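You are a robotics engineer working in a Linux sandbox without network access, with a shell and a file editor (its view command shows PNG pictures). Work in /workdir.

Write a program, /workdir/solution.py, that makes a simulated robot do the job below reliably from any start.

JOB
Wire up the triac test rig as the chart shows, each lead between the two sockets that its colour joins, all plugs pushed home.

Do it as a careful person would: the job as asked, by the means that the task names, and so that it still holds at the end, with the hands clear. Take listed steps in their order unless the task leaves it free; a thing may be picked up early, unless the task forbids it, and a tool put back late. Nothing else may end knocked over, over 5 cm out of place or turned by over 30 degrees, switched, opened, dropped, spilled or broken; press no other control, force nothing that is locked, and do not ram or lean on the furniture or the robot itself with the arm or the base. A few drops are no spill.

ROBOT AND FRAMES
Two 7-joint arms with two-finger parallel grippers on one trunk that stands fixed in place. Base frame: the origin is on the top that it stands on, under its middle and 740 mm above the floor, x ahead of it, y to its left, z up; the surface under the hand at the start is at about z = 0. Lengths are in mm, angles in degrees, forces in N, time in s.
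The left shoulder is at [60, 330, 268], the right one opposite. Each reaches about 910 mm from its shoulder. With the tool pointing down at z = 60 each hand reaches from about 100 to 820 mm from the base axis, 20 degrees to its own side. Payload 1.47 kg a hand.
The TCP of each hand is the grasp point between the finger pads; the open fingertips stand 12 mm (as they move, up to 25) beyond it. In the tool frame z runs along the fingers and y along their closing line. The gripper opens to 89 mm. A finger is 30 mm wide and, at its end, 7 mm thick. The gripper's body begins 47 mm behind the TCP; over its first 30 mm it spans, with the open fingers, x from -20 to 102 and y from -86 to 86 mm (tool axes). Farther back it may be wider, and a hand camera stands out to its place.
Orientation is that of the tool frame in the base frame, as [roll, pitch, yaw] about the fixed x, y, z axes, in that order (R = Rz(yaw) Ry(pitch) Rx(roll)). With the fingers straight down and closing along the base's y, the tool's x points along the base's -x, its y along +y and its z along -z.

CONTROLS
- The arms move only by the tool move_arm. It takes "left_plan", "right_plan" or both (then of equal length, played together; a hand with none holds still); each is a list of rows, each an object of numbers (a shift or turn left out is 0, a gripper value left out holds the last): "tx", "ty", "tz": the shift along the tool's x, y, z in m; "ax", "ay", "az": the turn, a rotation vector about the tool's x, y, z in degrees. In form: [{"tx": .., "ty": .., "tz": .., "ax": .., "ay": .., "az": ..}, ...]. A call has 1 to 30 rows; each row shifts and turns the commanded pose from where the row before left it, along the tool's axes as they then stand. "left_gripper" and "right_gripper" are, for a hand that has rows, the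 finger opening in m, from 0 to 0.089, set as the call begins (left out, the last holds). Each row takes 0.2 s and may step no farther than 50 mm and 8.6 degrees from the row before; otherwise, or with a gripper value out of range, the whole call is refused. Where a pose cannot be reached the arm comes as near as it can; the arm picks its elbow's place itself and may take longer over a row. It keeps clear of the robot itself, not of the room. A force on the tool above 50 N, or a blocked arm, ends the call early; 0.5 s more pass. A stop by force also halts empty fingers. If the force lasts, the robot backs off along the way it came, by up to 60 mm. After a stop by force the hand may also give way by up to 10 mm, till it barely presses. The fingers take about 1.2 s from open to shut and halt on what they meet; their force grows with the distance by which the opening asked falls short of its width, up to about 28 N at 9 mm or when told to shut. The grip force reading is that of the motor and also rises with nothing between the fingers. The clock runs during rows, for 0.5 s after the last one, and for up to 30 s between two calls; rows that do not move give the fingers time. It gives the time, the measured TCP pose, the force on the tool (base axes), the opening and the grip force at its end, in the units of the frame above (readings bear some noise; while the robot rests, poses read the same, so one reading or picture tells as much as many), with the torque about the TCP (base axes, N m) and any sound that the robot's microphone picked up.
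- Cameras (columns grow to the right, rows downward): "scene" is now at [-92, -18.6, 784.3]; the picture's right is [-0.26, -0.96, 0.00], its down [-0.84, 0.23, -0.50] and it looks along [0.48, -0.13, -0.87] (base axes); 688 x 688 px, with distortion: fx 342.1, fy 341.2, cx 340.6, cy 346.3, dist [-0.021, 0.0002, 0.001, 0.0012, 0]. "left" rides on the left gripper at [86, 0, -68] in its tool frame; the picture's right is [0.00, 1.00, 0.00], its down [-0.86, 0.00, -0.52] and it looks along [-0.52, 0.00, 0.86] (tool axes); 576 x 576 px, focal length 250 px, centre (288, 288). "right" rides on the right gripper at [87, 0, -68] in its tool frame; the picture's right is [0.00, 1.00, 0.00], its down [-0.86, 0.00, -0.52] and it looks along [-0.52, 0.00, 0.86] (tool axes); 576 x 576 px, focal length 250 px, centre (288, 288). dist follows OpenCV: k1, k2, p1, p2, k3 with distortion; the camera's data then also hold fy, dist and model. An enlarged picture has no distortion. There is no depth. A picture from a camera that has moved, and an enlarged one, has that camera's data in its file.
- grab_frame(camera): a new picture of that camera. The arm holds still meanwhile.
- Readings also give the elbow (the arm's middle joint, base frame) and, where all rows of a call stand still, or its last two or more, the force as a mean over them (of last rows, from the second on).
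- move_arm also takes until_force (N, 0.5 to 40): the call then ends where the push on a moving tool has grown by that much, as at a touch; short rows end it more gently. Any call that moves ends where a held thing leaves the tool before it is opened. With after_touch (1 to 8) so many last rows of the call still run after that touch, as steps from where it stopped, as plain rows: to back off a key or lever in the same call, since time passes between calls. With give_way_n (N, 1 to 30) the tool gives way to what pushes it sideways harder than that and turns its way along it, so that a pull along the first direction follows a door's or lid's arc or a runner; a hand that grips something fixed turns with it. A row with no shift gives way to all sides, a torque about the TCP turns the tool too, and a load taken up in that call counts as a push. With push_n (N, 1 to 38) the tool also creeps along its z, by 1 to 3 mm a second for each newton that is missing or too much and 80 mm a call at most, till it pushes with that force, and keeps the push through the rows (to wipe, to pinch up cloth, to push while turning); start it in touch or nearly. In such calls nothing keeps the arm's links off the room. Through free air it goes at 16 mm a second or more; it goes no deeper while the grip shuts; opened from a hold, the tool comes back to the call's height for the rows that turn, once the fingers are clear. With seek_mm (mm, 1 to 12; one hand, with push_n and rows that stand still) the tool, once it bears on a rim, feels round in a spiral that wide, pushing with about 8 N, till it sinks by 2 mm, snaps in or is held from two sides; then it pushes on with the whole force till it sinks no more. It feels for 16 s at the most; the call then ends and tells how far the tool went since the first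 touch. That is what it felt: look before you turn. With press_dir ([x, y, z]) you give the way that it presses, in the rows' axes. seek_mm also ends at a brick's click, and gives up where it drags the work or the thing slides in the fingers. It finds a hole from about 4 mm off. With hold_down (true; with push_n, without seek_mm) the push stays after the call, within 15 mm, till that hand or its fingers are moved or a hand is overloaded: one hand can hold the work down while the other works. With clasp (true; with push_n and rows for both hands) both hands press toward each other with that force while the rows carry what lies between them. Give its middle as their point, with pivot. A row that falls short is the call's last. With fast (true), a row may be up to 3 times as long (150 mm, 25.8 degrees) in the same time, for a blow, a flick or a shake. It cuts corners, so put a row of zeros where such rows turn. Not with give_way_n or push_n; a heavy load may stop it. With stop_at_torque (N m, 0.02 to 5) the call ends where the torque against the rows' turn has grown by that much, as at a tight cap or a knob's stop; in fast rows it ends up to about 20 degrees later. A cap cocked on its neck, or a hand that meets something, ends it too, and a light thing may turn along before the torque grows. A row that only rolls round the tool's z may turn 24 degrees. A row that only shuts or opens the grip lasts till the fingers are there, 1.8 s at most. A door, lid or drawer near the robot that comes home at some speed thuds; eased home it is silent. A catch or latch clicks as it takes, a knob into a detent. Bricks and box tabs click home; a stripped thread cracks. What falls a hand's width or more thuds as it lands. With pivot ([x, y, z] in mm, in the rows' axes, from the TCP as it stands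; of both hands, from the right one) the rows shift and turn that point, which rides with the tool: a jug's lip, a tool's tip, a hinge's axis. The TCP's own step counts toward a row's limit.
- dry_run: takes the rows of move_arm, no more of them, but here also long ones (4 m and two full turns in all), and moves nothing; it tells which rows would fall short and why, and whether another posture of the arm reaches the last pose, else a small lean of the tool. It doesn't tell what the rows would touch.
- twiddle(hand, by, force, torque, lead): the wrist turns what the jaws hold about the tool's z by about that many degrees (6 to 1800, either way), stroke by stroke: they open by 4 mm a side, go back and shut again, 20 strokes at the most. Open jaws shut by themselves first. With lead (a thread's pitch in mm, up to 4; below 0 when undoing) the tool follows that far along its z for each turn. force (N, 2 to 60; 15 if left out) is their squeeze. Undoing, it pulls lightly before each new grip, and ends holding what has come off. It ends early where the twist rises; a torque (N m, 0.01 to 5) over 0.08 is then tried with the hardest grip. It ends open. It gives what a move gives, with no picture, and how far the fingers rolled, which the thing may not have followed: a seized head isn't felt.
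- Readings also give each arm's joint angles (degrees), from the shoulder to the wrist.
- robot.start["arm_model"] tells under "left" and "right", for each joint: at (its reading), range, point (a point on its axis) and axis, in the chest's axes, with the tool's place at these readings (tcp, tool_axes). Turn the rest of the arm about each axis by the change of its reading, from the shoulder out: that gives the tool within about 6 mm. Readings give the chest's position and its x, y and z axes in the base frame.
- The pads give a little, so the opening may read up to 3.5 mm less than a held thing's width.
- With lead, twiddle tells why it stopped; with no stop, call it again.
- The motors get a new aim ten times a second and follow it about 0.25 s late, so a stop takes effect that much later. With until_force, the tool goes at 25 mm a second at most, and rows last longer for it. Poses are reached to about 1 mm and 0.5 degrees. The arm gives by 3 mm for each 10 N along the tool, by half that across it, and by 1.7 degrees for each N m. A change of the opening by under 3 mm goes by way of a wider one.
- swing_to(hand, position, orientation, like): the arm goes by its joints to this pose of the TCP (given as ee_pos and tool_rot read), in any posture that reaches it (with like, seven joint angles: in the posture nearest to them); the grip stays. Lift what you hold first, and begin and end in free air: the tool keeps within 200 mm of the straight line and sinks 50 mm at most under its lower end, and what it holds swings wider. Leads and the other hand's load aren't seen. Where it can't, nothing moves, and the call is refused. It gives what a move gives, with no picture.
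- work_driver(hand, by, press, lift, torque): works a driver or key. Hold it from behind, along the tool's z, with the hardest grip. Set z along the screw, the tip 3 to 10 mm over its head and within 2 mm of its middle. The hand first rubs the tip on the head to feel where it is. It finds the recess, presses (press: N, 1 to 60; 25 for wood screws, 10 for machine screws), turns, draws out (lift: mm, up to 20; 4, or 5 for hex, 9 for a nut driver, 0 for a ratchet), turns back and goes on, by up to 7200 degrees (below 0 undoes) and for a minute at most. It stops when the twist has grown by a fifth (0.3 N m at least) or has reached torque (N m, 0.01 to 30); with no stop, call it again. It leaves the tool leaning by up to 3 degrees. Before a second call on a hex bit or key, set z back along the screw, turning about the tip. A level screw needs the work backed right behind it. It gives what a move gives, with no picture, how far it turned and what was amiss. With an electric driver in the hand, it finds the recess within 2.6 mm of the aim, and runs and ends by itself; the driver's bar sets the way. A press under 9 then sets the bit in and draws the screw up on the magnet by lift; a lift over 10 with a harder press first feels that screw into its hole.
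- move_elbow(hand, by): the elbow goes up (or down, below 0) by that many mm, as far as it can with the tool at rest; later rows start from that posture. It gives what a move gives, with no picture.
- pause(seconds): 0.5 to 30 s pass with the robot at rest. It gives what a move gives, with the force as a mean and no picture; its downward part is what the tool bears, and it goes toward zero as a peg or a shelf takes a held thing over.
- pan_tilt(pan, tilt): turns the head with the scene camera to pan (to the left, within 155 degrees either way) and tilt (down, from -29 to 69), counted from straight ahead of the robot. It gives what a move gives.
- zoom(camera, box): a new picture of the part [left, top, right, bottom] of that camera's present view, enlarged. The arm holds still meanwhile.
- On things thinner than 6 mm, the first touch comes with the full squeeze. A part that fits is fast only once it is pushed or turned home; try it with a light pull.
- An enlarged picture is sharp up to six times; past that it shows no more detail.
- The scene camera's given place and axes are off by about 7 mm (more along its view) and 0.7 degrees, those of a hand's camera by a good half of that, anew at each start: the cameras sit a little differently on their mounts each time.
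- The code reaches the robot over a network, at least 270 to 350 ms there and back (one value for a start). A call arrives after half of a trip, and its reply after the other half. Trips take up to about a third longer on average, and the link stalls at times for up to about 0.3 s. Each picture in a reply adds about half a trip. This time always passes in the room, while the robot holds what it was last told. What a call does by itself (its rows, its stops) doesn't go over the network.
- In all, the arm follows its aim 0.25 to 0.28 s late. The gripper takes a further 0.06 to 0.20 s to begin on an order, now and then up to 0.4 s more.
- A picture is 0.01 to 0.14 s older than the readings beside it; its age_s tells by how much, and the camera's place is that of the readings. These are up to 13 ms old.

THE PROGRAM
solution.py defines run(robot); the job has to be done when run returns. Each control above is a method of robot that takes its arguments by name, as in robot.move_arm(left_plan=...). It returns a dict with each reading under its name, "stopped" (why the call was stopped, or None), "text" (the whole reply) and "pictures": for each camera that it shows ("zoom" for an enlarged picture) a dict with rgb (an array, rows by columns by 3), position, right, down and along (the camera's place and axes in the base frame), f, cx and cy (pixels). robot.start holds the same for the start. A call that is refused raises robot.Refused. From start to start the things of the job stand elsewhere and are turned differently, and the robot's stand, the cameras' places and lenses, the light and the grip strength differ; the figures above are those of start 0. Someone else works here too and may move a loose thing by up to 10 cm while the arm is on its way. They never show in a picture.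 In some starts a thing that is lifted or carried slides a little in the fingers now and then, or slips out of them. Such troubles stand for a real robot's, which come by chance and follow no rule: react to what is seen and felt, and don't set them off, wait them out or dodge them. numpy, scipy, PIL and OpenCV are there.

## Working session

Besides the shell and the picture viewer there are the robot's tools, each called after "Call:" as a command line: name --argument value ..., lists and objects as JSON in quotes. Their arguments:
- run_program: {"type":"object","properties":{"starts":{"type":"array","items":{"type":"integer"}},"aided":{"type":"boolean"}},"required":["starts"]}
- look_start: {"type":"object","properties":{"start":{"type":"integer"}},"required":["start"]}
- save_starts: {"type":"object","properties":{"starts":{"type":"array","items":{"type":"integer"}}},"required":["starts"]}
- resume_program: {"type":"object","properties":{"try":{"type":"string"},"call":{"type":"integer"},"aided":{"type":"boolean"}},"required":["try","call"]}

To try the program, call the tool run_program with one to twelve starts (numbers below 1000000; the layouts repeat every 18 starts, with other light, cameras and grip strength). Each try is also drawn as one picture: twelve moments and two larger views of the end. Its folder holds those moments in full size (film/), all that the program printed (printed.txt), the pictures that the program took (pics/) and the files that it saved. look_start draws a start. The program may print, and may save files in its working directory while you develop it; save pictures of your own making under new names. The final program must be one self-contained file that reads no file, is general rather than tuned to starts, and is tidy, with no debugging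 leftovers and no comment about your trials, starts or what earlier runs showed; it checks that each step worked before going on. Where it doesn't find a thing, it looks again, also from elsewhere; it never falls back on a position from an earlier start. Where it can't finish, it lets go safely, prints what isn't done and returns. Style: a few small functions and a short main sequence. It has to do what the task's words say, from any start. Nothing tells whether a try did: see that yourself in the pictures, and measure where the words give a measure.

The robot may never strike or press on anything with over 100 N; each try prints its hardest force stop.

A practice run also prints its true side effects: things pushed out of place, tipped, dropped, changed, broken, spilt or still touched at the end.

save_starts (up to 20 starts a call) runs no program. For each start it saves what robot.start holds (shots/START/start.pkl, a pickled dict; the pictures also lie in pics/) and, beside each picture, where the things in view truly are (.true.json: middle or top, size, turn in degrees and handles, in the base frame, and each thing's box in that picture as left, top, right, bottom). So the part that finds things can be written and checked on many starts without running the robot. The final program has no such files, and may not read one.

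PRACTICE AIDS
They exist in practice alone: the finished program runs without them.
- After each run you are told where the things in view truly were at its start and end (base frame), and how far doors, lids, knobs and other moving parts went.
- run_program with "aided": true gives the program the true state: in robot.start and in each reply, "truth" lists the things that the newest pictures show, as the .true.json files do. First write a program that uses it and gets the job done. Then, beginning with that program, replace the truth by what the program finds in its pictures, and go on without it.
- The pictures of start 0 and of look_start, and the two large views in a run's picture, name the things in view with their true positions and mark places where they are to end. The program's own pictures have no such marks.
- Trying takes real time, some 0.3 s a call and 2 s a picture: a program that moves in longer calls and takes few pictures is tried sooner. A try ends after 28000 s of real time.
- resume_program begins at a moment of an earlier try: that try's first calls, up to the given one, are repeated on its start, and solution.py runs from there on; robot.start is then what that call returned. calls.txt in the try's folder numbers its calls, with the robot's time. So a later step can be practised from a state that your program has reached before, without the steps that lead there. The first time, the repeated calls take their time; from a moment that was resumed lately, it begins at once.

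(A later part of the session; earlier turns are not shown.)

```bash
cd /workdir && cat src/h_catch.py src/i_main.py dev/log.py dev/build.sh
```

```text
# ---------------------------------------------------------------- passing the lead from hand to hand

# A plug that lies on the table cannot be held so that it can be plugged in; one that hangs from the other hand can.
UPRIGHT_AXES = turn(Y, -53) @ turn(Z, 180) @ DOWN
UPRIGHT = Pose(np.array([11.0, 0, 4]) - UPRIGHT_AXES @ [15, 0, 25.5], UPRIGHT_AXES)
WIDE = 36.0


def meeting_place(cell):
    """Where the lead's free plug is to hang."""
    return np.array([400.0, -15, 165])


def on_own_side(arm, spot, out, up, lean=0):
    """The held plug's pose, out from a spot toward the arm's side and up, pointing that way; the tool leans out."""
    dip = np.degrees(np.arcsin(arm.hold.axes[0, 2])) + lean
    return plug_pose(spot + turn(Z, arm.outward) @ [out, 0, up], arm.outward, dip)


def hanger(cell, arm):
    """The held plug's pose in which the other plug hangs at the meeting place."""
    at, axes = on_own_side(arm, meeting_place(cell), 58, 294, 12)
    return Pose(at + 52 * axes[2, 0] * Z, axes)


def hang(cell, arm):
    """Hoist the lead, slowly while it may be caught somewhere, and bring it to the meeting place."""
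    goal, = arm.carrying(hanger(cell, arm))
    if length(goal.at - arm.pose.at) < 15:
        return
    arm.other.rest()
    clear, high = hoisting(cell, arm.pose)
    if not arm.move(clear, until_force=20):
        raise Setback("the lead is caught")
    arm.move(high)
    arm.reach([goal])


def facing(spot, heading, back):
    """The tool's pose, some way back from holding a plug that hangs at a spot."""
    return backed(compose(plug_pose(spot, heading, 90), UPRIGHT), back)


def look_from(cell, arm, spot, headings, back, half):
    for heading in headings:
        goal = facing(spot, arm.outward + heading, back)
        if cell.can_move({arm: [goal]}, WIDE):
            arm.move(goal)
            return arm.snap(spot, half)
    raise Setback("the hand cannot get round the hanging plug")


def fit_hanging(views, colour, plug, rolls=(0,)):
    """The fit of a hanging plug near a pose, and how well it matches each view."""
    outline = Outline(views, colour, plug, 5)
    fits = [outline.fit(Pose(plug.at, plug.axes @ turn(X, roll)), "xyzrdh") for roll in rolls]
    fit = min(fits, key=lambda fit: fit.cost)
    return fit.pose, outline.match(fit)


def see_hanging(cell, arm, colour):
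    """The pose of the hanging plug, and the three views that tell it."""
    spot = meeting_place(cell)
    arm.reach([facing(spot, arm.outward, 160)])
    views = [arm.snap(spot, 115)]
    hints = plug_spots(views[0], colour, plug_pose(spot, arm.outward, 90), 110, 40, 0.55)[:3]
    if not hints:
        raise Setback("no plug is seen hanging")
    views.append(look_from(cell, arm, hints[0].at, (32, 22, 14), 130, 85))
    plugs = [rough_plug(views, colour, hint, range(-90, 90, 3), "xyzdh") for hint in hints]
    plug = max(plugs, key=lambda plug: min(Outline(views, colour, plug).match(Fit(plug, 0, 0))))
    views.append(look_from(cell, arm, plug.at, (-32, -22, -14), 90, 50))
    return fit_hanging(views, colour, plug, (0, 30, -30))[0], views


def catch(cell, arm, colour):
    """Take the plug that hangs from the other hand, square on two of its sides."""
    hang(cell, arm.other)
    arm.grip(WIDE)
    plug, views = see_hanging(cell, arm, colour)
    sides = [Pose(plug.at, plug.axes @ turn(X, roll)) for roll in range(0, 360, 90)]
    for plug in sorted(sides, key=lambda side: -side.axes[:, 2] @ turn(Z, arm.outward) @ X)[:2]:
        grasp = compose(plug, UPRIGHT)
        way = [facing(plug.at, arm.outward, 90), backed(grasp, 80)]
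        if cell.can_move({arm: way + [grasp]}, WIDE):
            break
    else:
        raise Setback("the plug hangs turned out of the hand's reach")
    arm.move(*way)
    plug, shares = fit_hanging(views + [arm.snap(plug.at, 45)], colour, plug)
    if sorted(shares)[1] < 0.7 or shares[-1] < 0.55 or plug.axes[2, 0] > -0.85:
        raise Setback("the plug is not seen to hang still")
    grasp = compose(plug, UPRIGHT)
    arm.move(backed(grasp, 25), grasp, step=20)
    arm.grip(0)
    if not arm.holds() or not 10.5 < arm.read("opening") < 13:
        raise Setback("the plug does not sit square in the fingers")
    arm.hold, arm.ready = UPRIGHT, True


def let_go(arm, opening=WIDE):
    arm.grip(opening)
    arm.hold, arm.ready = None, False


def hand_over(cell, arm):
    """With both plugs held: let this arm's plug down while the other goes up, and leave it hanging."""
    spot, other = meeting_place(cell), arm.other
    for out, lean in product((0, 25), (30, 16, 45)):
        ways = {arm: arm.carrying(on_own_side(arm, spot, 130 + out, 150, lean), on_own_side(arm, spot, 70 + out, 65 + out, lean)),
                other: other.carrying(on_own_side(other, spot, 70, 130, 15), hanger(cell, other))}
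        if cell.can_move(ways):
            cell.move(ways, step=25)
            let_go(arm)
            return arm.move(backed(arm.pose, 90), step=20)
    raise Setback("the hands find no way to change places")


# ---------------------------------------------------------------- plugging in

HEADINGS = {"left": (90, 80, 100, 70, 110), "right": (270, 280, 290, 260, 300)}


def in_socket(cell, number, heading, above=0):
    return compose(cell.rig, plug_pose(SOCKETS[number] + (SHOULDER_X + above) * Z, heading, 90))


def leaving(tool):
    return [backed(tool, 40), shifted(backed(tool, 90), 80 * Z)]


def go_over_socket(cell, arm, number, fall):
    """Bring the plug over its socket from the side that the lead's slack is to fall to; the other hand keeps near."""
    other, socket = arm.other, cell.socket(number)
    for heading in HEADINGS[arm.side]:
        home = in_socket(cell, number, heading)
        high = plug_pose(socket + 60 * fall + 135 * Z, (heading + arm.outward) / 2, 65)
        ways = {arm: arm.carrying(high, shifted(home, 25 * fall + 65 * Z), shifted(home, 26 * Z))}
        if other.hold:
            ways[other] = other.carrying(*[on_own_side(other, socket + 35 * fall, 160, up, 20) for up in (165, 140, 115)])
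        end, = arm.carrying(home)
        trial = {hand: way + way[-1:] * 3 for hand, way in ways.items()} | {arm: ways[arm] + [end] + leaving(end)}
        if cell.can_move(trial, OPEN - 2):
            cell.move(ways, step=25)
            return heading
    raise Setback("the hand finds no way to the socket")


def push_home(cell, arm, home):
    """Lower the pin into the socket, feeling round if it meets the rim, and push; tells whether it snapped home."""
    down = (-Z @ home.axes).tolist()
    arm.move(shifted(home, 21 * Z))
    arm.move(shifted(home, -2 * Z), step=4, until_force=3)
    heard = cell.reply["text"]
    if arm.pose.at[2] - home.at[2] > 12:
        arm.play([{}] * 2, push_n=9, seek_mm=6, press_dir=down)
        heard += cell.reply["text"]
    for _ in range(3):
        if "snap" in heard or not arm.holds() or arm.pose.at[2] - home.at[2] > 12:
            break
        arm.play([{}] * 8, push_n=22, give_way_n=2, press_dir=down)
        heard = cell.reply["text"]
    return "snap" in heard


def draw_out(arm):
    arm.move(shifted(arm.pose, 26 * Z), step=4, give_way_n=2, until_force=30)


def plug_in(cell, arm, colour):
    numbers = cell.wiring[colour]
    number = numbers[cell.arms.index(arm)]
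    fall = cell.rig.axes[:, 0] * (1 if min(numbers) < 6 else -1)
    arm.ready = False
    heading = go_over_socket(cell, arm, number, fall)
    home, = arm.carrying(in_socket(cell, number, heading))
    if not push_home(cell, arm, home):
        draw_out(arm)
        arm.move(shifted(home, 90 * Z))
        raise Setback("the plug does not go home")
    cell.plugged[number] = heading
    let_go(arm, OPEN - 2)
    arm.move(*leaving(arm.pose), step=20)
    arm.rest()


def unplug(cell, arm, number):
    """Take a plug out again, so that the lead's other end can be taken anew."""
    other = arm.other
    if other.hold:
        other.move(*other.carrying(on_own_side(other, cell.socket(number), 160, 115, 20)), step=25)
    else:
        other.rest()
    grasp = compose(in_socket(cell, number, cell.plugged[number]), UPRIGHT)
    way = leaving(grasp)[::-1] + [grasp]
    arm.grip(OPEN - 2)
    arm.swing(list(arm.entries(way, OPEN - 2)))
    arm.move(*way[:2])
    arm.move(grasp, until_force=5)
    arm.grip(0)
    if not arm.holds():
        raise Setback("the plug is not in its socket")
    draw_out(arm)
    if arm.pose.at[2] - grasp.at[2] < 18 or not arm.holds():
        raise Setback("the plug does not come out")
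    del cell.plugged[number]
    arm.hold, arm.ready = UPRIGHT, True
    arm.move(shifted(grasp, 90 * Z))


# ---------------------------------------------------------------- the job

def survey(cell):
    """Learn where the wall, the rig, the chart and the leads are, and adjust the hands' cameras."""
    first = cell.robot.start["pictures"]["right"]
    cell.wall = find_wall(View(first)) + 10
    cell.call("move_arm", left_plan=[{}], right_plan=[{}], left_gripper=OPEN / 1000, right_gripper=OPEN / 1000)
    cell.left.rest()
    cell.right.rest()
    find_rig_and_chart(cell)
    adjust_camera(cell, cell.left)
    for spot in stations(cell)[3:6]:
        glance(cell, spot)
    adjust_camera(cell, cell.right)
    cell.wall = find_wall(View(first, cell.right.camera_fix)) + 4
    glance(cell, stations(cell)[0])


def advance(cell, colour):
    """Take the step that is next for a lead, going by which of its ends are held and which are plugged in."""
    holding = [arm for arm in cell.arms[::-1] if arm.hold]
    unready = [arm for arm in holding if not arm.ready]
    plugged = [end for end in zip(cell.arms, cell.wiring[colour]) if end[1] in cell.plugged]
    if plugged and holding == unready:
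        unplug(cell, *plugged[0])
    elif not holding:
        pick_up(cell, colour)
    elif len(holding + plugged) == 1:
        catch(cell, holding[0].other, colour)
    elif unready:
        hand_over(cell, unready[0])
    else:
        plug_in(cell, holding[0], colour)


def recover(cell):
    """After a setback: note what the hands still hold, and take an empty hand up and away."""
    for arm in cell.arms:
        if not (arm.hold and arm.holds()):
            with suppress(Setback):
                let_go(arm, OPEN)
                if arm.pose.at[2] < 250:
                    arm.move(*leaving(arm.pose), step=20)


def wire_lead(cell, colour):
    setbacks = 0
    while cell.empty(colour) and setbacks < 6:
        try:
            advance(cell, colour)
        except Setback as why:
            print(f"{colour} lead: {why}")
            setbacks += 1
            recover(cell)


def lead_order(cell):
    """First the leads that stay within a row, then those across the panel; the shorter spans before the longer."""
    spans = {colour: np.abs(SOCKETS[a] - SOCKETS[b]).tolist() + [a] for colour, (a, b) in cell.wiring.items()}
    return sorted(spans, key=spans.get)


def run(robot):
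    cell = Cell(robot)
    try:
        survey(cell)
        for colour in lead_order(cell):
            wire_lead(cell, colour)
            if cell.empty(colour):
                break
    except Setback as why:
        print(f"Giving up: {why}")
    undone = [colour for colour in COLOURS if not cell.wiring or cell.empty(colour)]
    print(f"Not done: the {', '.join(undone)} lead." if undone else "All leads are plugged in.")


# ======== dev logging
import pickle, time, traceback, sys, io
np.set_printoptions(precision=1, suppress=True, linewidth=170)
_LOG = []; _N = [0]; _CELL = [None]
def log(*a):
    c = _CELL[0]
    line = '[%d %.0f] ' % (_N[0], c.reply['time_s'] if c else 0) + ' '.join(str(x) for x in a)
    with open('log.txt', 'a') as f: f.write(line + '\n')
_init = Cell.__init__
def _i(self, robot): _init(self, robot); _CELL[0] = self
Cell.__init__ = _i
_call = Cell.call
CAP = 450
class Cap(Exception): pass
def _c(self, name, **kw):
    if self.reply['time_s'] > CAP: raise Cap('time cap')
    try: r = _call(self, name, **kw)
    except Setback as e:
        log('REFUSED', name, str(e)[:200]); raise
    finally: _N[0] += 1
    extra = [l for l in r['text'].split('\n') if 'heard' in l or 'first touch' in l or 'short' in l]
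    if r['stopped'] or extra: log('   ', name, {k: v for k, v in kw.items() if 'plan' not in k and k not in ('press_dir','like','orientation')}, str(r['stopped'])[11:80], [e[:230].replace('the left tool went since the first ','') for e in extra])
    return r
Cell.call = _c
def _state(name):
    c = _CELL[0]
    d = {k: getattr(c, k) for k in ('wall', 'wiring', 'plugged')}
    d['rig'], d['chart'], d['covered'] = tuple(c.rig), tuple(c.chart), np.packbits(c.covered)
    d['arms'] = {a.side: (a.camera_fix, a.white) for a in (c.left, c.right)}
    d['reply'] = {k: v for k, v in c.reply.items() if k not in ('pictures', 'arm_model')}
    pickle.dump(d, open('state_%04d_%s.pkl' % (_N[0], name), 'wb'))
_snap = Arm.snap
def _s(self, spot, half):
    v = _snap(self, spot, half); v.tag = '%04d' % _N[0]
    cv2.imwrite('v%s.png' % v.tag, v.picture['rgb'][..., ::-1])
    pickle.dump(({k: x for k, x in v.picture.items() if k != 'rgb'}, self.camera_fix, self.white, spot, _CELL[0].reply.get('truth')), open('v%s.pkl' % v.tag, 'wb'))
    return v
Arm.snap = _s
def _truth(colour, at):
    best = None
    for t in _CELL[0].reply.get('truth') or []:
        if t['name'] == colour + ' plug' and length(np.array(t['centre']) - at) < 15: best = t
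    return best
def _wrap(name, before=None, after=None):
    f = globals()[name]
    def g(*a, **k):
        if before: before(*a, **k)
        t = time.process_time(); r = f(*a, **k)
        if after: after(r, time.process_time() - t, *a, **k)
        return r
    globals()[name] = g
def _ps(p): return None if p is None else '%s h%.0f' % (p.at.round(), np.degrees(np.arctan2(*(p.axes[:, 0] if abs(p.axes[2, 0]) < .7 else p.axes[:, 2])[1::-1])) % 360)
def _err(colour, p):
    t = _truth(colour, p.at)
    return 'no truth' if t is None else 'err %s tilt %.0f/%s yaw %.0f/%.0f' % ((p.at + 4 * p.axes[:, 0] - t['centre']) @ p.axes, np.degrees(np.arccos(-p.axes[2, 0])), t['tilt'], heading_of(p.axes[:, 1]) % 90, t['yaw'] % 90)
def _settled(r, dt, cell, colour, views, p):
    if r is None: return log('  settle none', colour, _ps(p), [v.tag for v in views])
    log('  plug', colour, _ps(r.pose), 'crowd %.2f' % r.crowding, [v.tag for v in views], _err(colour, r.pose))
AIDED = lambda: 'truth' in _CELL[0].reply
def _inhand(arm, colour, tag):
    if AIDED(): arm.snap(arm.plug.at, 45)
    log('  INHAND', tag, arm.side, _err(colour, arm.plug), 'open', arm.read('opening'), arm.read('gripper_force'))
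def _head(c, tag):
    v = c.head_view(c.rig.at + 30 * Z, 220); cv2.imwrite('h%04d_%s.png' % (_N[0], tag), v.picture['rgb'][..., ::-1])
_wrap('settle', after=_settled)
_wrap('survey', after=lambda r, dt, c: (log('survey rig', c.rig.at, 'wall', c.wall, 'chart', c.chart.at, c.left.camera_fix, c.right.camera_fix, {k: [(round(float(h[0]), 2), *h[1].at[:2].round().tolist()) for h in v] for k, v in c.hints.items()}), _state('survey')))
_wrap('wire_lead', before=lambda c, colour: log('LEAD', colour, sorted(c.plugged)))
_wrap('glance', before=lambda c, spot: log('  glance', spot))
_wrap('plan_pick', after=lambda p, dt, c, arm, plugs: log('  PICK %.1fs' % dt, arm.side, p and (_ps(p.plug.pose), 'toolz', p.hold.axes[:, 2].round(2).tolist(), 'q', p.posture.round())))
_wrap('take', after=lambda r, dt, c, arm, *a: log('  gripped', arm.read('opening'), arm.read('gripper_force'), 'F', arm.read('wrist_force')))
_wrap('fit_hanging', after=lambda r, dt, views, colour, *a: log('  hanging %.1fs' % dt, _ps(r[0]), np.round(r[1], 2).tolist(), [v.tag for v in views], _err(colour, r[0])))
_wrap('catch', before=lambda c, arm, colour: log(' CATCH', arm.side), after=lambda r, dt, c, arm, colour: _inhand(arm, colour, 'caught'))
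_wrap('hand_over', before=lambda c, arm: log(' HANDOVER', arm.side))
_wrap('unplug', before=lambda c, arm, n: log(' UNPLUG', arm.side, n))
_COL = [None]
_wrap('plug_in', before=lambda c, arm, colour: (log(' PLUGIN', arm.side), _COL.__setitem__(0, colour)), after=lambda r, dt, c, arm, colour: _head(c, colour))
_play = Arm.play; _HOME = [None]
def _pl(self, rows, **o):
    if o.get('push_n') and _HOME[0]: log('    before', self.pose.at - _HOME[0].at)
    return _play(self, rows, **o)
Arm.play = _pl
_wrap('push_home', before=lambda c, arm, home: (_HOME.__setitem__(0, home), _inhand(arm, _COL[0], 'over')), after=lambda r, dt, c, arm, home: log('  PUSH', r, arm.pose.at - home.at, 'F', arm.read('wrist_force'), 'open', arm.read('opening')))
_print = print
def print(*a): log('PRINT', *a); (_print(*a) if a[0].startswith(('Not', 'All', 'Giv')) else None)
_run = run
def run(robot):
    try: _run(robot)
    except Exception:
        log(traceback.format_exc()[-1500:]); _print(traceback.format_exc()[-100:])
#!/bin/bash
# build.sh [extra dev files]
cd /workdir && cat src/*.py "$@" > solution.py && python -c "import ast;ast.parse(open('solution.py').read())" && wc -l solution.py
```

```bash
cd /workdir && dev/build.sh dev/log.py
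```

```text
1270 solution.py
```

Call:
run_program --starts '[0,2,3,4,9,14]' --aided true

```text
start 0: the program ran to its end; ended at 463 s after 207 calls; force stops 0; side effects: rig red lead b is still touched; picture: runs/017_start0/film.png
truly, at the start (base frame, mm): black lead middle [484.0, 129.0, 3.0]; black plug middle [386.0, 146.0, 6.0], turned -89.0 degrees; black plug middle [386.0, 108.0, 6.0], turned -89.0 degrees; blue lead middle [303.0, 0.0, 3.0]; blue plug middle [205.0, 19.0, 6.0], turned -90.0 degrees; blue plug middle [205.0, -19.0, 6.0], turned -90.0 degrees; green lead middle [405.0, 26.0, 3.0]; green plug middle [308.0, 50.0, 6.0], turned -93.0 degrees; green plug middle [307.0, 12.0, 6.0], turned -93.0 degrees; red lead middle [291.0, -301.0, 3.0]; red plug middle [193.0, -276.0, 6.0], turned -89.0 degrees; red plug middle [194.0, -314.0, 6.0], turned -89.0 degrees; yellow lead middle [351.0, -400.0, 4.0]; yellow plug middle [251.0, -392.0, 6.0], turned -85.0 degrees; yellow plug middle [258.0, -430.0, 6.0], turned -84.0 degrees; purple lead middle [346.0, -447.0, 4.0]
truly, at the end (base frame, mm): black lead middle [484.0, 129.0, 3.0]; black plug middle [386.0, 146.0, 6.0], turned -89.0 degrees; black plug middle [386.0, 108.0, 6.0], turned -89.0 degrees; blue lead middle [388.0, -79.0, 111.0]; blue plug middle [334.0, -61.0, 59.0], turned -87.0 degrees; blue plug middle [339.0, -137.0, 59.0], turned -86.0 degrees; green lead middle [385.0, -121.0, 128.0]; green plug middle [337.0, -99.0, 58.0], turned -89.0 degrees; green plug middle [342.0, -175.0, 58.0], turned -85.0 degrees; red lead middle [256.0, -321.0, 231.0]; red plug middle [256.0, -304.0, 61.0], turned 101.0 degrees; red plug middle [193.0, -313.0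, 361.0], turned -89.0 degrees; yellow lead middle [351.0, -400.0, 4.0]; yellow plug middle [251.0, -392.0, 6.0], turned -85.0 degrees; yellow plug middle [258.0, -430.0, 6.0], turned -84.0 degrees; purple lead middle [346.0, -447.0, 4.0]
e Cap('time cap')
                                   ^^^^^^^^^^^^^^^^^^^^^
<run_path>.Cap: time cap

start 2: the program ran to its end; ended at 453 s after 234 calls; force stops 0; side effects: rig green lead a is still touched; picture: runs/017_start2/film.png
truly, at the start (base frame, mm): black lead middle [271.0, 172.0, 3.0]; black plug middle [195.0, 177.0, 6.0], turned -115.0 degrees; black plug middle [179.0, 143.0, 6.0], turned -115.0 degrees; blue lead middle [399.0, 116.0, 3.0]; blue plug middle [314.0, 167.0, 6.0], turned -110.0 degrees; blue plug middle [301.0, 131.0, 6.0], turned -110.0 degrees; green lead middle [278.0, 39.0, 42.0]; green plug middle [198.0, 60.0, 6.0], turned -86.0 degrees; green plug middle [201.0, 22.0, 6.0], turned -86.0 degrees; red lead middle [463.0, -273.0, 3.0]; red plug middle [389.0, -268.0, 6.0], turned -70.0 degrees; red plug middle [403.0, -304.0, 6.0], turned -70.0 degrees; yellow lead middle [306.0, -356.0, 3.0]; yellow plug middle [207.0, -342.0, 6.0], turned -87.0 degrees; yellow plug middle [209.0, -380.0, 6.0], turned -87.0 degrees; purple lead middle [362.0, -457.0, 3.0]
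truly, at the end (base frame, mm): black lead middle [273.0, 169.0, 3.0]; black plug middle [195.0, 177.0, 6.0], turned -115.0 degrees; black plug middle [179.0, 143.0, 6.0], turned -115.0 degrees; blue lead middle [274.0, -29.0, 92.0]; blue plug middle [324.0, -71.0, 58.0], turned 2.0 degrees; blue plug middle [326.0, 5.0, 58.0], turned 178.0 degrees; green lead middle [385.0, 8.0, 344.0]; green plug middle [413.0, 37.0, 407.0], turned -15.0 degrees; green plug middle [385.0, 0.0, 207.0], turned 63.0 degrees; red lead middle [463.0, -273.0, 3.0]; red plug middle [389.0, -268.0, 6.0], turned -70.0 degrees; red plug middle [403.0, -304.0, 6.0], turned -70.0 degrees; yellow lead middle [306.0, -356.0, 3.0]; purple lead middle [362.0, -457.0, 3.0]; purple plug middle [270.0, -421.0, 6.0], turned -101.0 degrees; wiring chart middle [591.0, -66.0, 133.0], turned -90.0 degrees
e Cap('time cap')
                                   ^^^^^^^^^^^^^^^^^^^^^
<run_path>.Cap: time cap

start 3: the program ran to its end; ended at 390 s after 201 calls; force stops 0; side effects: rig green lead b is still touched; picture: runs/017_start3/film.png
truly, at the start (base frame, mm): black lead middle [268.0, 275.0, 3.0]; black plug middle [169.0, 254.0, 6.0], turned -62.0 degrees; black plug middle [187.0, 220.0, 6.0], turned -62.0 degrees; blue lead middle [305.0, 163.0, 3.0]; blue plug middle [207.0, 181.0, 6.0], turned -90.0 degrees; blue plug middle [207.0, 143.0, 6.0], turned -90.0 degrees; green lead middle [214.0, 28.0, 3.0]; green plug middle [164.0, 9.0, 6.0], turned -119.0 degrees; green plug middle [146.0, -25.0, 6.0], turned -119.0 degrees; red lead middle [461.0, -290.0, 3.0]; red plug middle [364.0, -269.0, 6.0], turned -91.0 degrees; red plug middle [363.0, -307.0, 6.0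], turned -91.0 degrees; yellow lead middle [381.0, -333.0, 3.0]; yellow plug middle [279.0, -328.0, 6.0], turned -74.0 degrees; yellow plug middle [289.0, -364.0, 6.0], turned -74.0 degrees; purple lead middle [307.0, -435.0, 3.0]
truly, at the end (base frame, mm): black lead middle [268.0, 275.0, 3.0]; black plug middle [169.0, 254.0, 6.0], turned -62.0 degrees; black plug middle [187.0, 220.0, 6.0], turned -62.0 degrees; blue lead middle [229.0, -54.0, 90.0]; blue plug middle [285.0, -86.0, 58.0], turned 8.0 degrees; blue plug middle [274.0, -10.0, 58.0], turned -173.0 degrees; green lead middle [431.0, -6.0, 330.0]; green plug middle [436.0, -4.0, 186.0], turned 90.0 degrees; green plug middle [416.0, 45.0, 447.0], turned 165.0 degrees; red lead middle [461.0, -290.0, 3.0]; red plug middle [364.0, -269.0, 6.0], turned -91.0 degrees; red plug middle [363.0, -307.0, 6.0], turned -91.0 degrees; yellow lead middle [381.0, -333.0, 3.0]; yellow plug middle [279.0, -328.0, 6.0], turned -74.0 degrees; yellow plug middle [289.0, -364.0, 6.0], turned -74.0 degrees; purple lead middle [307.0, -435.0, 3.0]
Not done: the red, yellow, green, purple, black lead.

start 4: the program ran to its end; ended at 453 s after 224 calls; force stops 0; side effects: rig green lead a is still touched; picture: runs/017_start4/film.png
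truly, at the start (base frame, mm): black lead middle [346.0, 174.0, 3.0]; black plug middle [246.0, 178.0, 6.0], turned -82.0 degrees; black plug middle [252.0, 140.0, 6.0], turned -82.0 degrees; blue lead middle [261.0, 12.0, 3.0]; blue plug middle [163.0, -2.0, 6.0], turned -72.0 degrees; blue plug middle [175.0, -38.0, 6.0], turned -72.0 degrees; green lead middle [351.0, 0.0, 4.0]; green plug middle [253.0, 17.0, 6.0], turned -88.0 degrees; green plug middle [253.0, -25.0, 6.0], turned -87.0 degrees; red lead middle [280.0, -263.0, 38.0]; red plug middle [195.0, -262.0, 6.0], turned -83.0 degrees; red plug middle [199.0, -299.0, 6.0], turned -83.0 degrees; yellow lead middle [348.0, -367.0, 4.0]; yellow plug middle [254.0, -399.0, 6.0], turned -61.0 degrees; yellow plug middle [272.0, -432.0, 6.0], turned -60.0 degrees; purple lead middle [273.0, -423.0, 3.0]
truly, at the end (base frame, mm): black lead middle [346.0, 174.0, 3.0]; black plug middle [246.0, 178.0, 6.0], turned -82.0 degrees; black plug middle [252.0, 140.0, 6.0], turned -82.0 degrees; blue lead middle [424.0, -133.0, 131.0]; blue plug middle [383.0, -98.0, 58.0], turned -100.0 degrees; blue plug middle [373.0, -173.0, 58.0], turned -97.0 degrees; green lead middle [429.0, 3.0, 327.0]; green plug middle [415.0, 44.0, 409.0], turned 165.0 degrees; green plug middle [415.0, 0.0, 169.0], turned 32.0 degrees; red lead middle [280.0, -263.0, 38.0]; red plug middle [195.0, -262.0, 6.0], turned -83.0 degrees; red plug middle [199.0, -299.0, 6.0], turned -83.0 degrees; yellow lead middle [348.0, -367.0, 4.0]; yellow plug middle [254.0, -399.0, 6.0], turned -61.0 degrees; yellow plug middle [272.0, -432.0, 6.0], turned -60.0 degrees; purple lead middle [273.0, -423.0, 3.0]
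e Cap('time cap')
                                   ^^^^^^^^^^^^^^^^^^^^^
<run_path>.Cap: time cap

start 9: the program ran to its end; ended at 452 s after 234 calls; force stops 0; side effects: none; picture: runs/017_start9/film.png
truly, at the start (base frame, mm): black lead middle [293.0, 120.0, 3.0]; black plug middle [198.0, 152.0, 6.0], turned -98.0 degrees; black plug middle [193.0, 114.0, 6.0], turned -98.0 degrees; blue lead middle [195.0, -17.0, 3.0]; blue plug middle [97.0, -35.0, 6.0], turned -69.0 degrees; blue plug middle [111.0, -70.0, 6.0], turned -69.0 degrees; green lead middle [376.0, -12.0, 3.0]; green plug middle [277.0, -5.0, 6.0], turned -83.0 degrees; green plug middle [281.0, -42.0, 6.0], turned -83.0 degrees; red lead middle [255.0, -385.0, 7.0]; red plug middle [175.0, -328.0, 6.0], turned -116.0 degrees; red plug middle [158.0, -362.0, 6.0], turned -116.0 degrees; yellow lead middle [335.0, -414.0, 3.0]; yellow plug middle [235.0, -414.0, 6.0], turned -79.0 degrees; yellow plug middle [243.0, -451.0, 6.0], turned -79.0 degrees; purple lead middle [196.0, -492.0, 3.0]
truly, at the end (base frame, mm): black lead middle [293.0, 120.0, 3.0]; black plug middle [198.0, 152.0, 6.0], turned -98.0 degrees; black plug middle [193.0, 114.0, 6.0], turned -98.0 degrees; blue lead middle [273.0, -121.0, 80.0]; blue plug middle [323.0, -169.0, 58.0], turned 1.0 degrees; blue plug middle [322.0, -93.0, 58.0], turned 179.0 degrees; green lead middle [375.0, -157.0, 116.0]; green plug middle [323.0, -131.0, 58.0], turned -90.0 degrees; green plug middle [324.0, -207.0, 58.0], turned -89.0 degrees; red lead middle [255.0, -385.0, 7.0]; red plug middle [175.0, -328.0, 6.0], turned -116.0 degrees; yellow lead middle [335.0, -414.0, 3.0]; yellow plug middle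 [235.0, -414.0, 6.0], turned -79.0 degrees; purple lead middle [196.0, -492.0, 3.0]; purple plug middle [110.0, -538.0, 6.0], turned -68.0 degrees; triac test rig middle [363.0, -188.0, 30.0], turned -89.0 degrees
e Cap('time cap')
                                   ^^^^^^^^^^^^^^^^^^^^^
<run_path>.Cap: time cap

start 14: the program ran to its end; ended at 452 s after 212 calls; force stops 0; side effects: rig red lead b is still touched; picture: runs/017_start14/film.png
truly, at the start (base frame, mm): black lead middle [284.0, 173.0, 3.0]; black plug middle [196.0, 221.0, 6.0], turned -108.0 degrees; black plug middle [185.0, 185.0, 6.0], turned -108.0 degrees; blue lead middle [225.0, 101.0, 3.0]; blue plug middle [139.0, 58.0, 6.0], turned -60.0 degrees; blue plug middle [158.0, 25.0, 6.0], turned -60.0 degrees; green lead middle [358.0, 74.0, 3.0]; green plug middle [261.0, 93.0, 6.0], turned -90.0 degrees; green plug middle [261.0, 55.0, 6.0], turned -90.0 degrees; red lead middle [434.0, -298.0, 3.0]; red plug middle [343.0, -258.0, 6.0], turned -103.0 degrees; red plug middle [335.0, -295.0, 6.0], turned -103.0 degrees; yellow lead middle [298.0, -356.0, 3.0]; yellow plug middle [200.0, -339.0, 6.0], turned -89.0 degrees; yellow plug middle [200.0, -377.0, 6.0], turned -89.0 degrees; purple lead middle [309.0, -447.0, 3.0]
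truly, at the end (base frame, mm): black lead middle [284.0, 173.0, 3.0]; black plug middle [196.0, 221.0, 6.0], turned -108.0 degrees; black plug middle [185.0, 185.0, 6.0], turned -108.0 degrees; blue lead middle [413.0, -21.0, 80.0]; blue plug middle [368.0, 5.0, 58.0], turned 178.0 degrees; blue plug middle [365.0, -71.0, 58.0], turned -2.0 degrees; green lead middle [413.0, -61.0, 126.0]; green plug middle [366.0, -33.0, 58.0], turned -93.0 degrees; green plug middle [363.0, -109.0, 58.0], turned -92.0 degrees; red lead middle [403.0, -25.0, 325.0]; red plug middle [384.0, -56.0, 159.0], turned -145.0 degrees; red plug middle [416.0, -75.0, 447.0], turned 15.0 degrees; yellow lead middle [298.0, -356.0, 3.0]; yellow plug middle [200.0, -339.0, 6.0], turned -89.0 degrees; yellow plug middle [200.0, -377.0, 6.0], turned -89.0 degrees; purple lead middle [309.0, -447.0, 3.0]
e Cap('time cap')
                                   ^^^^^^^^^^^^^^^^^^^^^
<run_path>.Cap: time cap
```

```bash
cd /workdir && cat runs/017_start0/log.txt | cut -c1-260
```

```text
[16 26]   glance [ 220.3 -153.     0. ]
[19 29]   glance [260.  97.   0.]
[22 36]   glance [260. 240.   0.]
[38 71]   glance [ 280. -412.    0.]
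[41 76] survey rig [ 380.3 -153.    48. ] wall -542.0 chart [ 659.4 -265.1  112.9] [ 0.8 -0.6 13.5 -0.1 -0.2  0.6] [ 1.9  4.2 -7.8 -0.2 -0.2  0.4] {'red': [(0.75, 197.0, -314.0), (0.72, 196.0, -276.0), (0.72, 197.0, -276.0)], 'yellow': [(0.76, 262.0, -432.0), 
[41 76] LEAD blue []
[41 76]   glance [207. -19.   0.]
[48 91]   plug blue [210.  19.   6.] h180 crowd 0.00 ['0045', '0048'] err [-1.2  0.1  0. ] tilt 90/90 yaw 90/0
[48 91]   plug blue [210. -19.   4.] h180 crowd 0.00 ['0045', '0048'] err [-1.1  0.5 -2.3] tilt 88/90 yaw 0/0
[48 91]   PICK 0.2s left ('[210.  19.   6.] h180', 'toolz', [0.0, 0.0, -1.0], 'q', array([  64.,  -21.,    0.,  145.,    0.,   56., -116.]))
[53 99]   plug blue [210.  19.   6.] h180 crowd 0.00 ['0045', '0048', '0053'] err [-1.1  0.2  0. ] tilt 90/90 yaw 90/0
[56 105]   gripped 12.5 27.8 F [1.2 0.4 0.4]
[56 105]  CATCH right
[69 142]   hanging 1.1s [386. -16. 165.] h234 [0.96, 0.96, 0.88] ['0063', '0066', '0069'] err [-1.   0.2  1.1] tilt 4/5 yaw 54/56
[72 148]   hanging 0.4s [386. -16. 165.] h323 [0.96, 0.96, 0.88, 0.96] ['0063', '0066', '0069', '0072'] err [-1.1 -1.2  0.4] tilt 4/5 yaw 53/56
[76 154]   INHAND caught right err [-3.3 -0.1  1.2] tilt 4/4 yaw 53/54 open 12.1 27.3
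[76 154]  HANDOVER left
[79 162]  CATCH left
[89 175]   hanging 1.0s [416. -31. 166.] h51 [0.95, 0.96, 0.95] ['0083', '0086', '0089'] err [0.3 0.3 0.1] tilt 12/12 yaw 51/51
[92 181]   hanging 0.4s [416. -31. 165.] h51 [0.96, 0.96, 0.95, 1.0] ['0083', '0086', '0089', '0092'] err [0.4 0.2 0.1] tilt 12/12 yaw 50/51
[96 187]   INHAND caught left err [-3.1 -0.1 -0.4] tilt 12/12 yaw 50/50 open 11.9 28.4
[96 187]  PLUGIN right
[99 194]   INHAND over right err [-2.4  0.4  1. ] tilt 0/1 yaw 4/4 open 12.1 27.9
[101 197]     move_arm {'until_force': 3} row 3 (right hand): the force on the tool changed by as much as was a []
[101 197]     before [-0.3 -0.1 17.4]
[102 206]     move_arm {'push_n': 9, 'seek_mm': 6} row 2 (right hand): it sank and bears again, or is held from two side ['the right tool went since the first touch: [0.0, -0.6, -5.3]', 'heard: snap']
[102 206]   PUSH True [ 0.4 -1.1  3.2] F [ 1.9 -0.7  1.2] open 12.1
[106 214]  PLUGIN left
[109 219]   INHAND over left err [-2.4 -0.3 -0.9] tilt 0/1 yaw 4/3 open 11.9 27.9
[111 223]     move_arm {'until_force': 3} row 4 (left hand): the force on the tool changed by as much as was as []
[111 223]     before [-0.4 -0.4 13.9]
[112 233]     move_arm {'push_n': 9, 'seek_mm': 6} row 2 (left hand): it sank and bears again, or is held from two sides ['touch: [0.4, 0.0, -5.0]', 'heard: snap']
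[112 233]   PUSH True [ 0.  -0.8  4. ] F [-0.5 -0.3  0. ] open 11.9
[116 244] LEAD green [6, 8]
[116 244]   glance [313.  48.   0.]
[122 253]   plug green [274.  69.   6.] h156 crowd 0.00 ['0119', '0122'] err [-0.5  0.4  0. ] tilt 90/90 yaw 66/66
[122 253]   plug green [246. -23.   6.] h182 crowd 0.00 ['0119', '0122'] err [-0.4 -0.2  0. ] tilt 90/90 yaw 2/2
[122 253]   PICK 0.2s left ('[274.  69.   6.] h156', 'toolz', [0.0, 0.0, -1.0], 'q', array([  51.,  -23.,    0.,  147.,    0.,   57., -154.]))
[127 261]   plug green [274.  69.   6.] h156 crowd 0.00 ['0119', '0122', '0127'] err [-0.6  0.5  0. ] tilt 90/90 yaw 66/66
[130 268]   gripped 12.1 27.6 F [-0.5 -0.2 -0.1]
[130 268]  CATCH right
[143 306]   hanging 1.0s [386. -16. 163.] h233 [0.96, 0.95, 0.66] ['0137', '0140', '0143'] err [-1.5  0.4  1.4] tilt 4/4 yaw 53/61
[146 312]   hanging 0.4s [386. -16. 164.] h322 [0.96, 0.96, 0.65, 0.96] ['0137', '0140', '0143', '0146'] err [-1.7 -1.5  0.7] tilt 4/4 yaw 52/61
[150 318]   INHAND caught right err [-1.4  0.1 -1.1] tilt 4/5 yaw 52/53 open 12.0 28.0
[150 318]  HANDOVER left
[153 326]  CATCH left
[163 339]   hanging 0.9s [419. -20. 166.] h51 [0.96, 0.96, 0.96] ['0157', '0160', '0163'] err [ 0.2 -0.1  0.2] tilt 11/10 yaw 51/52
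[166 344]   hanging 0.5s [419. -20. 166.] h52 [0.96, 0.96, 0.96, 1.0] ['0157', '0160', '0163', '0166'] err [ 0.2 -0.1  0.2] tilt 11/10 yaw 51/52
[170 350]   INHAND caught left err [0.9 0.6 5. ] tilt 11/10 yaw 51/51 open 11.6 28.2
[170 350]  PLUGIN right
[173 357]   INHAND over right err [-0.8 -0.1  0.4] tilt 0/1 yaw 4/4 open 12.0 27.7
[175 360]     move_arm {'until_force': 3} row 4 (right hand): the force on the tool changed by as much as was a []
[175 360]     before [ 0.4 -0.3 12.4]
[176 370]     move_arm {'push_n': 9, 'seek_mm': 6} row 2 (right hand): it sank and bears again, or is held from two side ['the right tool went since the first touch: [0.2, -1.1, -2.4]']
[176 370]     before [ 0.5 -1.4  4.9]
[177 372]     move_arm {'push_n': 22, 'give_way_n': 2}  ['heard: snap']
[177 372]   PUSH True [ 0.9 -1.8  1. ] F [-2.5  0.4 22.2] open 12.0
[181 381]  PLUGIN left
[184 386]   INHAND over left err [ 0.8 -0.4  4.9] tilt 0/2 yaw 4/4 open 11.6 27.8
[186 389]     move_arm {'until_force': 3} row 3 (left hand): the force on the tool changed by as much as was as []
[186 389]     before [-0.6  1.3 15.1]
[187 400]     move_arm {'push_n': 9, 'seek_mm': 6} row 2 (left hand): it sank and bears again, or is held from two sides ['touch: [1.4, 4.6, -10.8]']
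[187 400]     before [1.  5.5 4.1]
[188 403]     move_arm {'push_n': 22, 'give_way_n': 2}  ['heard: snap']
[188 403]   PUSH True [ 0.3  5.8 -1. ] F [-0.7 -0.2 18.7] open 11.6
[192 414] LEAD red [6, 7, 8, 9]
[192 414]   glance [ 197.  -313.5    0. ]
[198 429]   plug red [ 198. -314.    6.] h180 crowd 0.00 ['0195', '0198'] err [0.  0.5 0. ] tilt 90/90 yaw 0/1
[198 429]   plug red [ 198. -277.    6.] h181 crowd 0.01 ['0195', '0198'] err [-0.7  0.6  0. ] tilt 90/90 yaw 1/1
[198 429]   PICK 0.7s right ('[ 198. -314.    6.] h180', 'toolz', [0.42, 0.0, -0.91], 'q', array([  4., -32.,  -0., 153.,   1.,  85.,   3.]))
[203 441]   plug red [ 198. -315.    6.] h180 crowd 0.00 ['0195', '0198', '0203'] err [0.1 0.7 0. ] tilt 90/90 yaw 0/1
[206 447]   gripped 11.9 27.8 F [ 0.9 -0.2 -0.1]
[206 447]  CATCH left
[207 462] .py", line 1173, in run
    wire_lead(cell, colour)
    ~~~~~~~~~^^^^^^^^^^^^^^
  File "solution.py", line 1229, in g
    t = time.process_time(); r = f(*a, **k)
                                 ~^^^^^^^^^
  File "solution.py", line 1155, in wire_lead
    advance(cell, colour)
    ~~~~~~~^^^^^^^^^^^^^^
  File "solution.py", line 1134, in advance
    catch(cell, holding[0].other, colour)
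    ~~~~~^^^^^^^^^^^^^^^^^^^^^^^^^^^^^^^^
  File "solution.py", line 1229, in g
    t = time.process_time(); r = f(*a, **k)
                                 ~^^^^^^^^^
  File "solution.py", line 973, in catch
    hang(cell, arm.other)
    ~~~~^^^^^^^^^^^^^^^^^
  File "solution.py", line 930, in hang
    arm.move(high)
    ~~~~~~~~^^^^^^
  File "solution.py", line 297, in move
    return self.cell.move({self: list(way)}, **options)
           ~~~~~~~~~~~~~~^^^^^^^^^^^^^^^^^^^^^^^^^^^^^^
  File "solution.py", line 478, in move
    return self.play({arm: rows_along(path[:-2] + end) + [{}] for arm, path, end in zip(ways, paths, ends)}, **options)
           ~~~~~~~~~^^^^^^^^^^^^^^^^^^^^^^^^^^^^^^^^^^^^^^^^^^^^^^^^^^^^^^^^^^^^^^^^^^^^^^^^^^^^^^^^^^^^^^^^^^^^^^^^^^^
  File "solution.py", line 467, in play
    stopped = self.call("move_arm", **part, **options)["stopped"]
              ~~~~~~~~~^^^^^^^^^^^^^^^^^^^^^^^^^^^^^^^
  File "solution.py", line 1197, in _c
    if self.reply['time_s'] > CAP: raise Cap('time cap')
                                   ^^^^^^^^^^^^^^^^^^^^^
<run_path>.Cap: time cap
```

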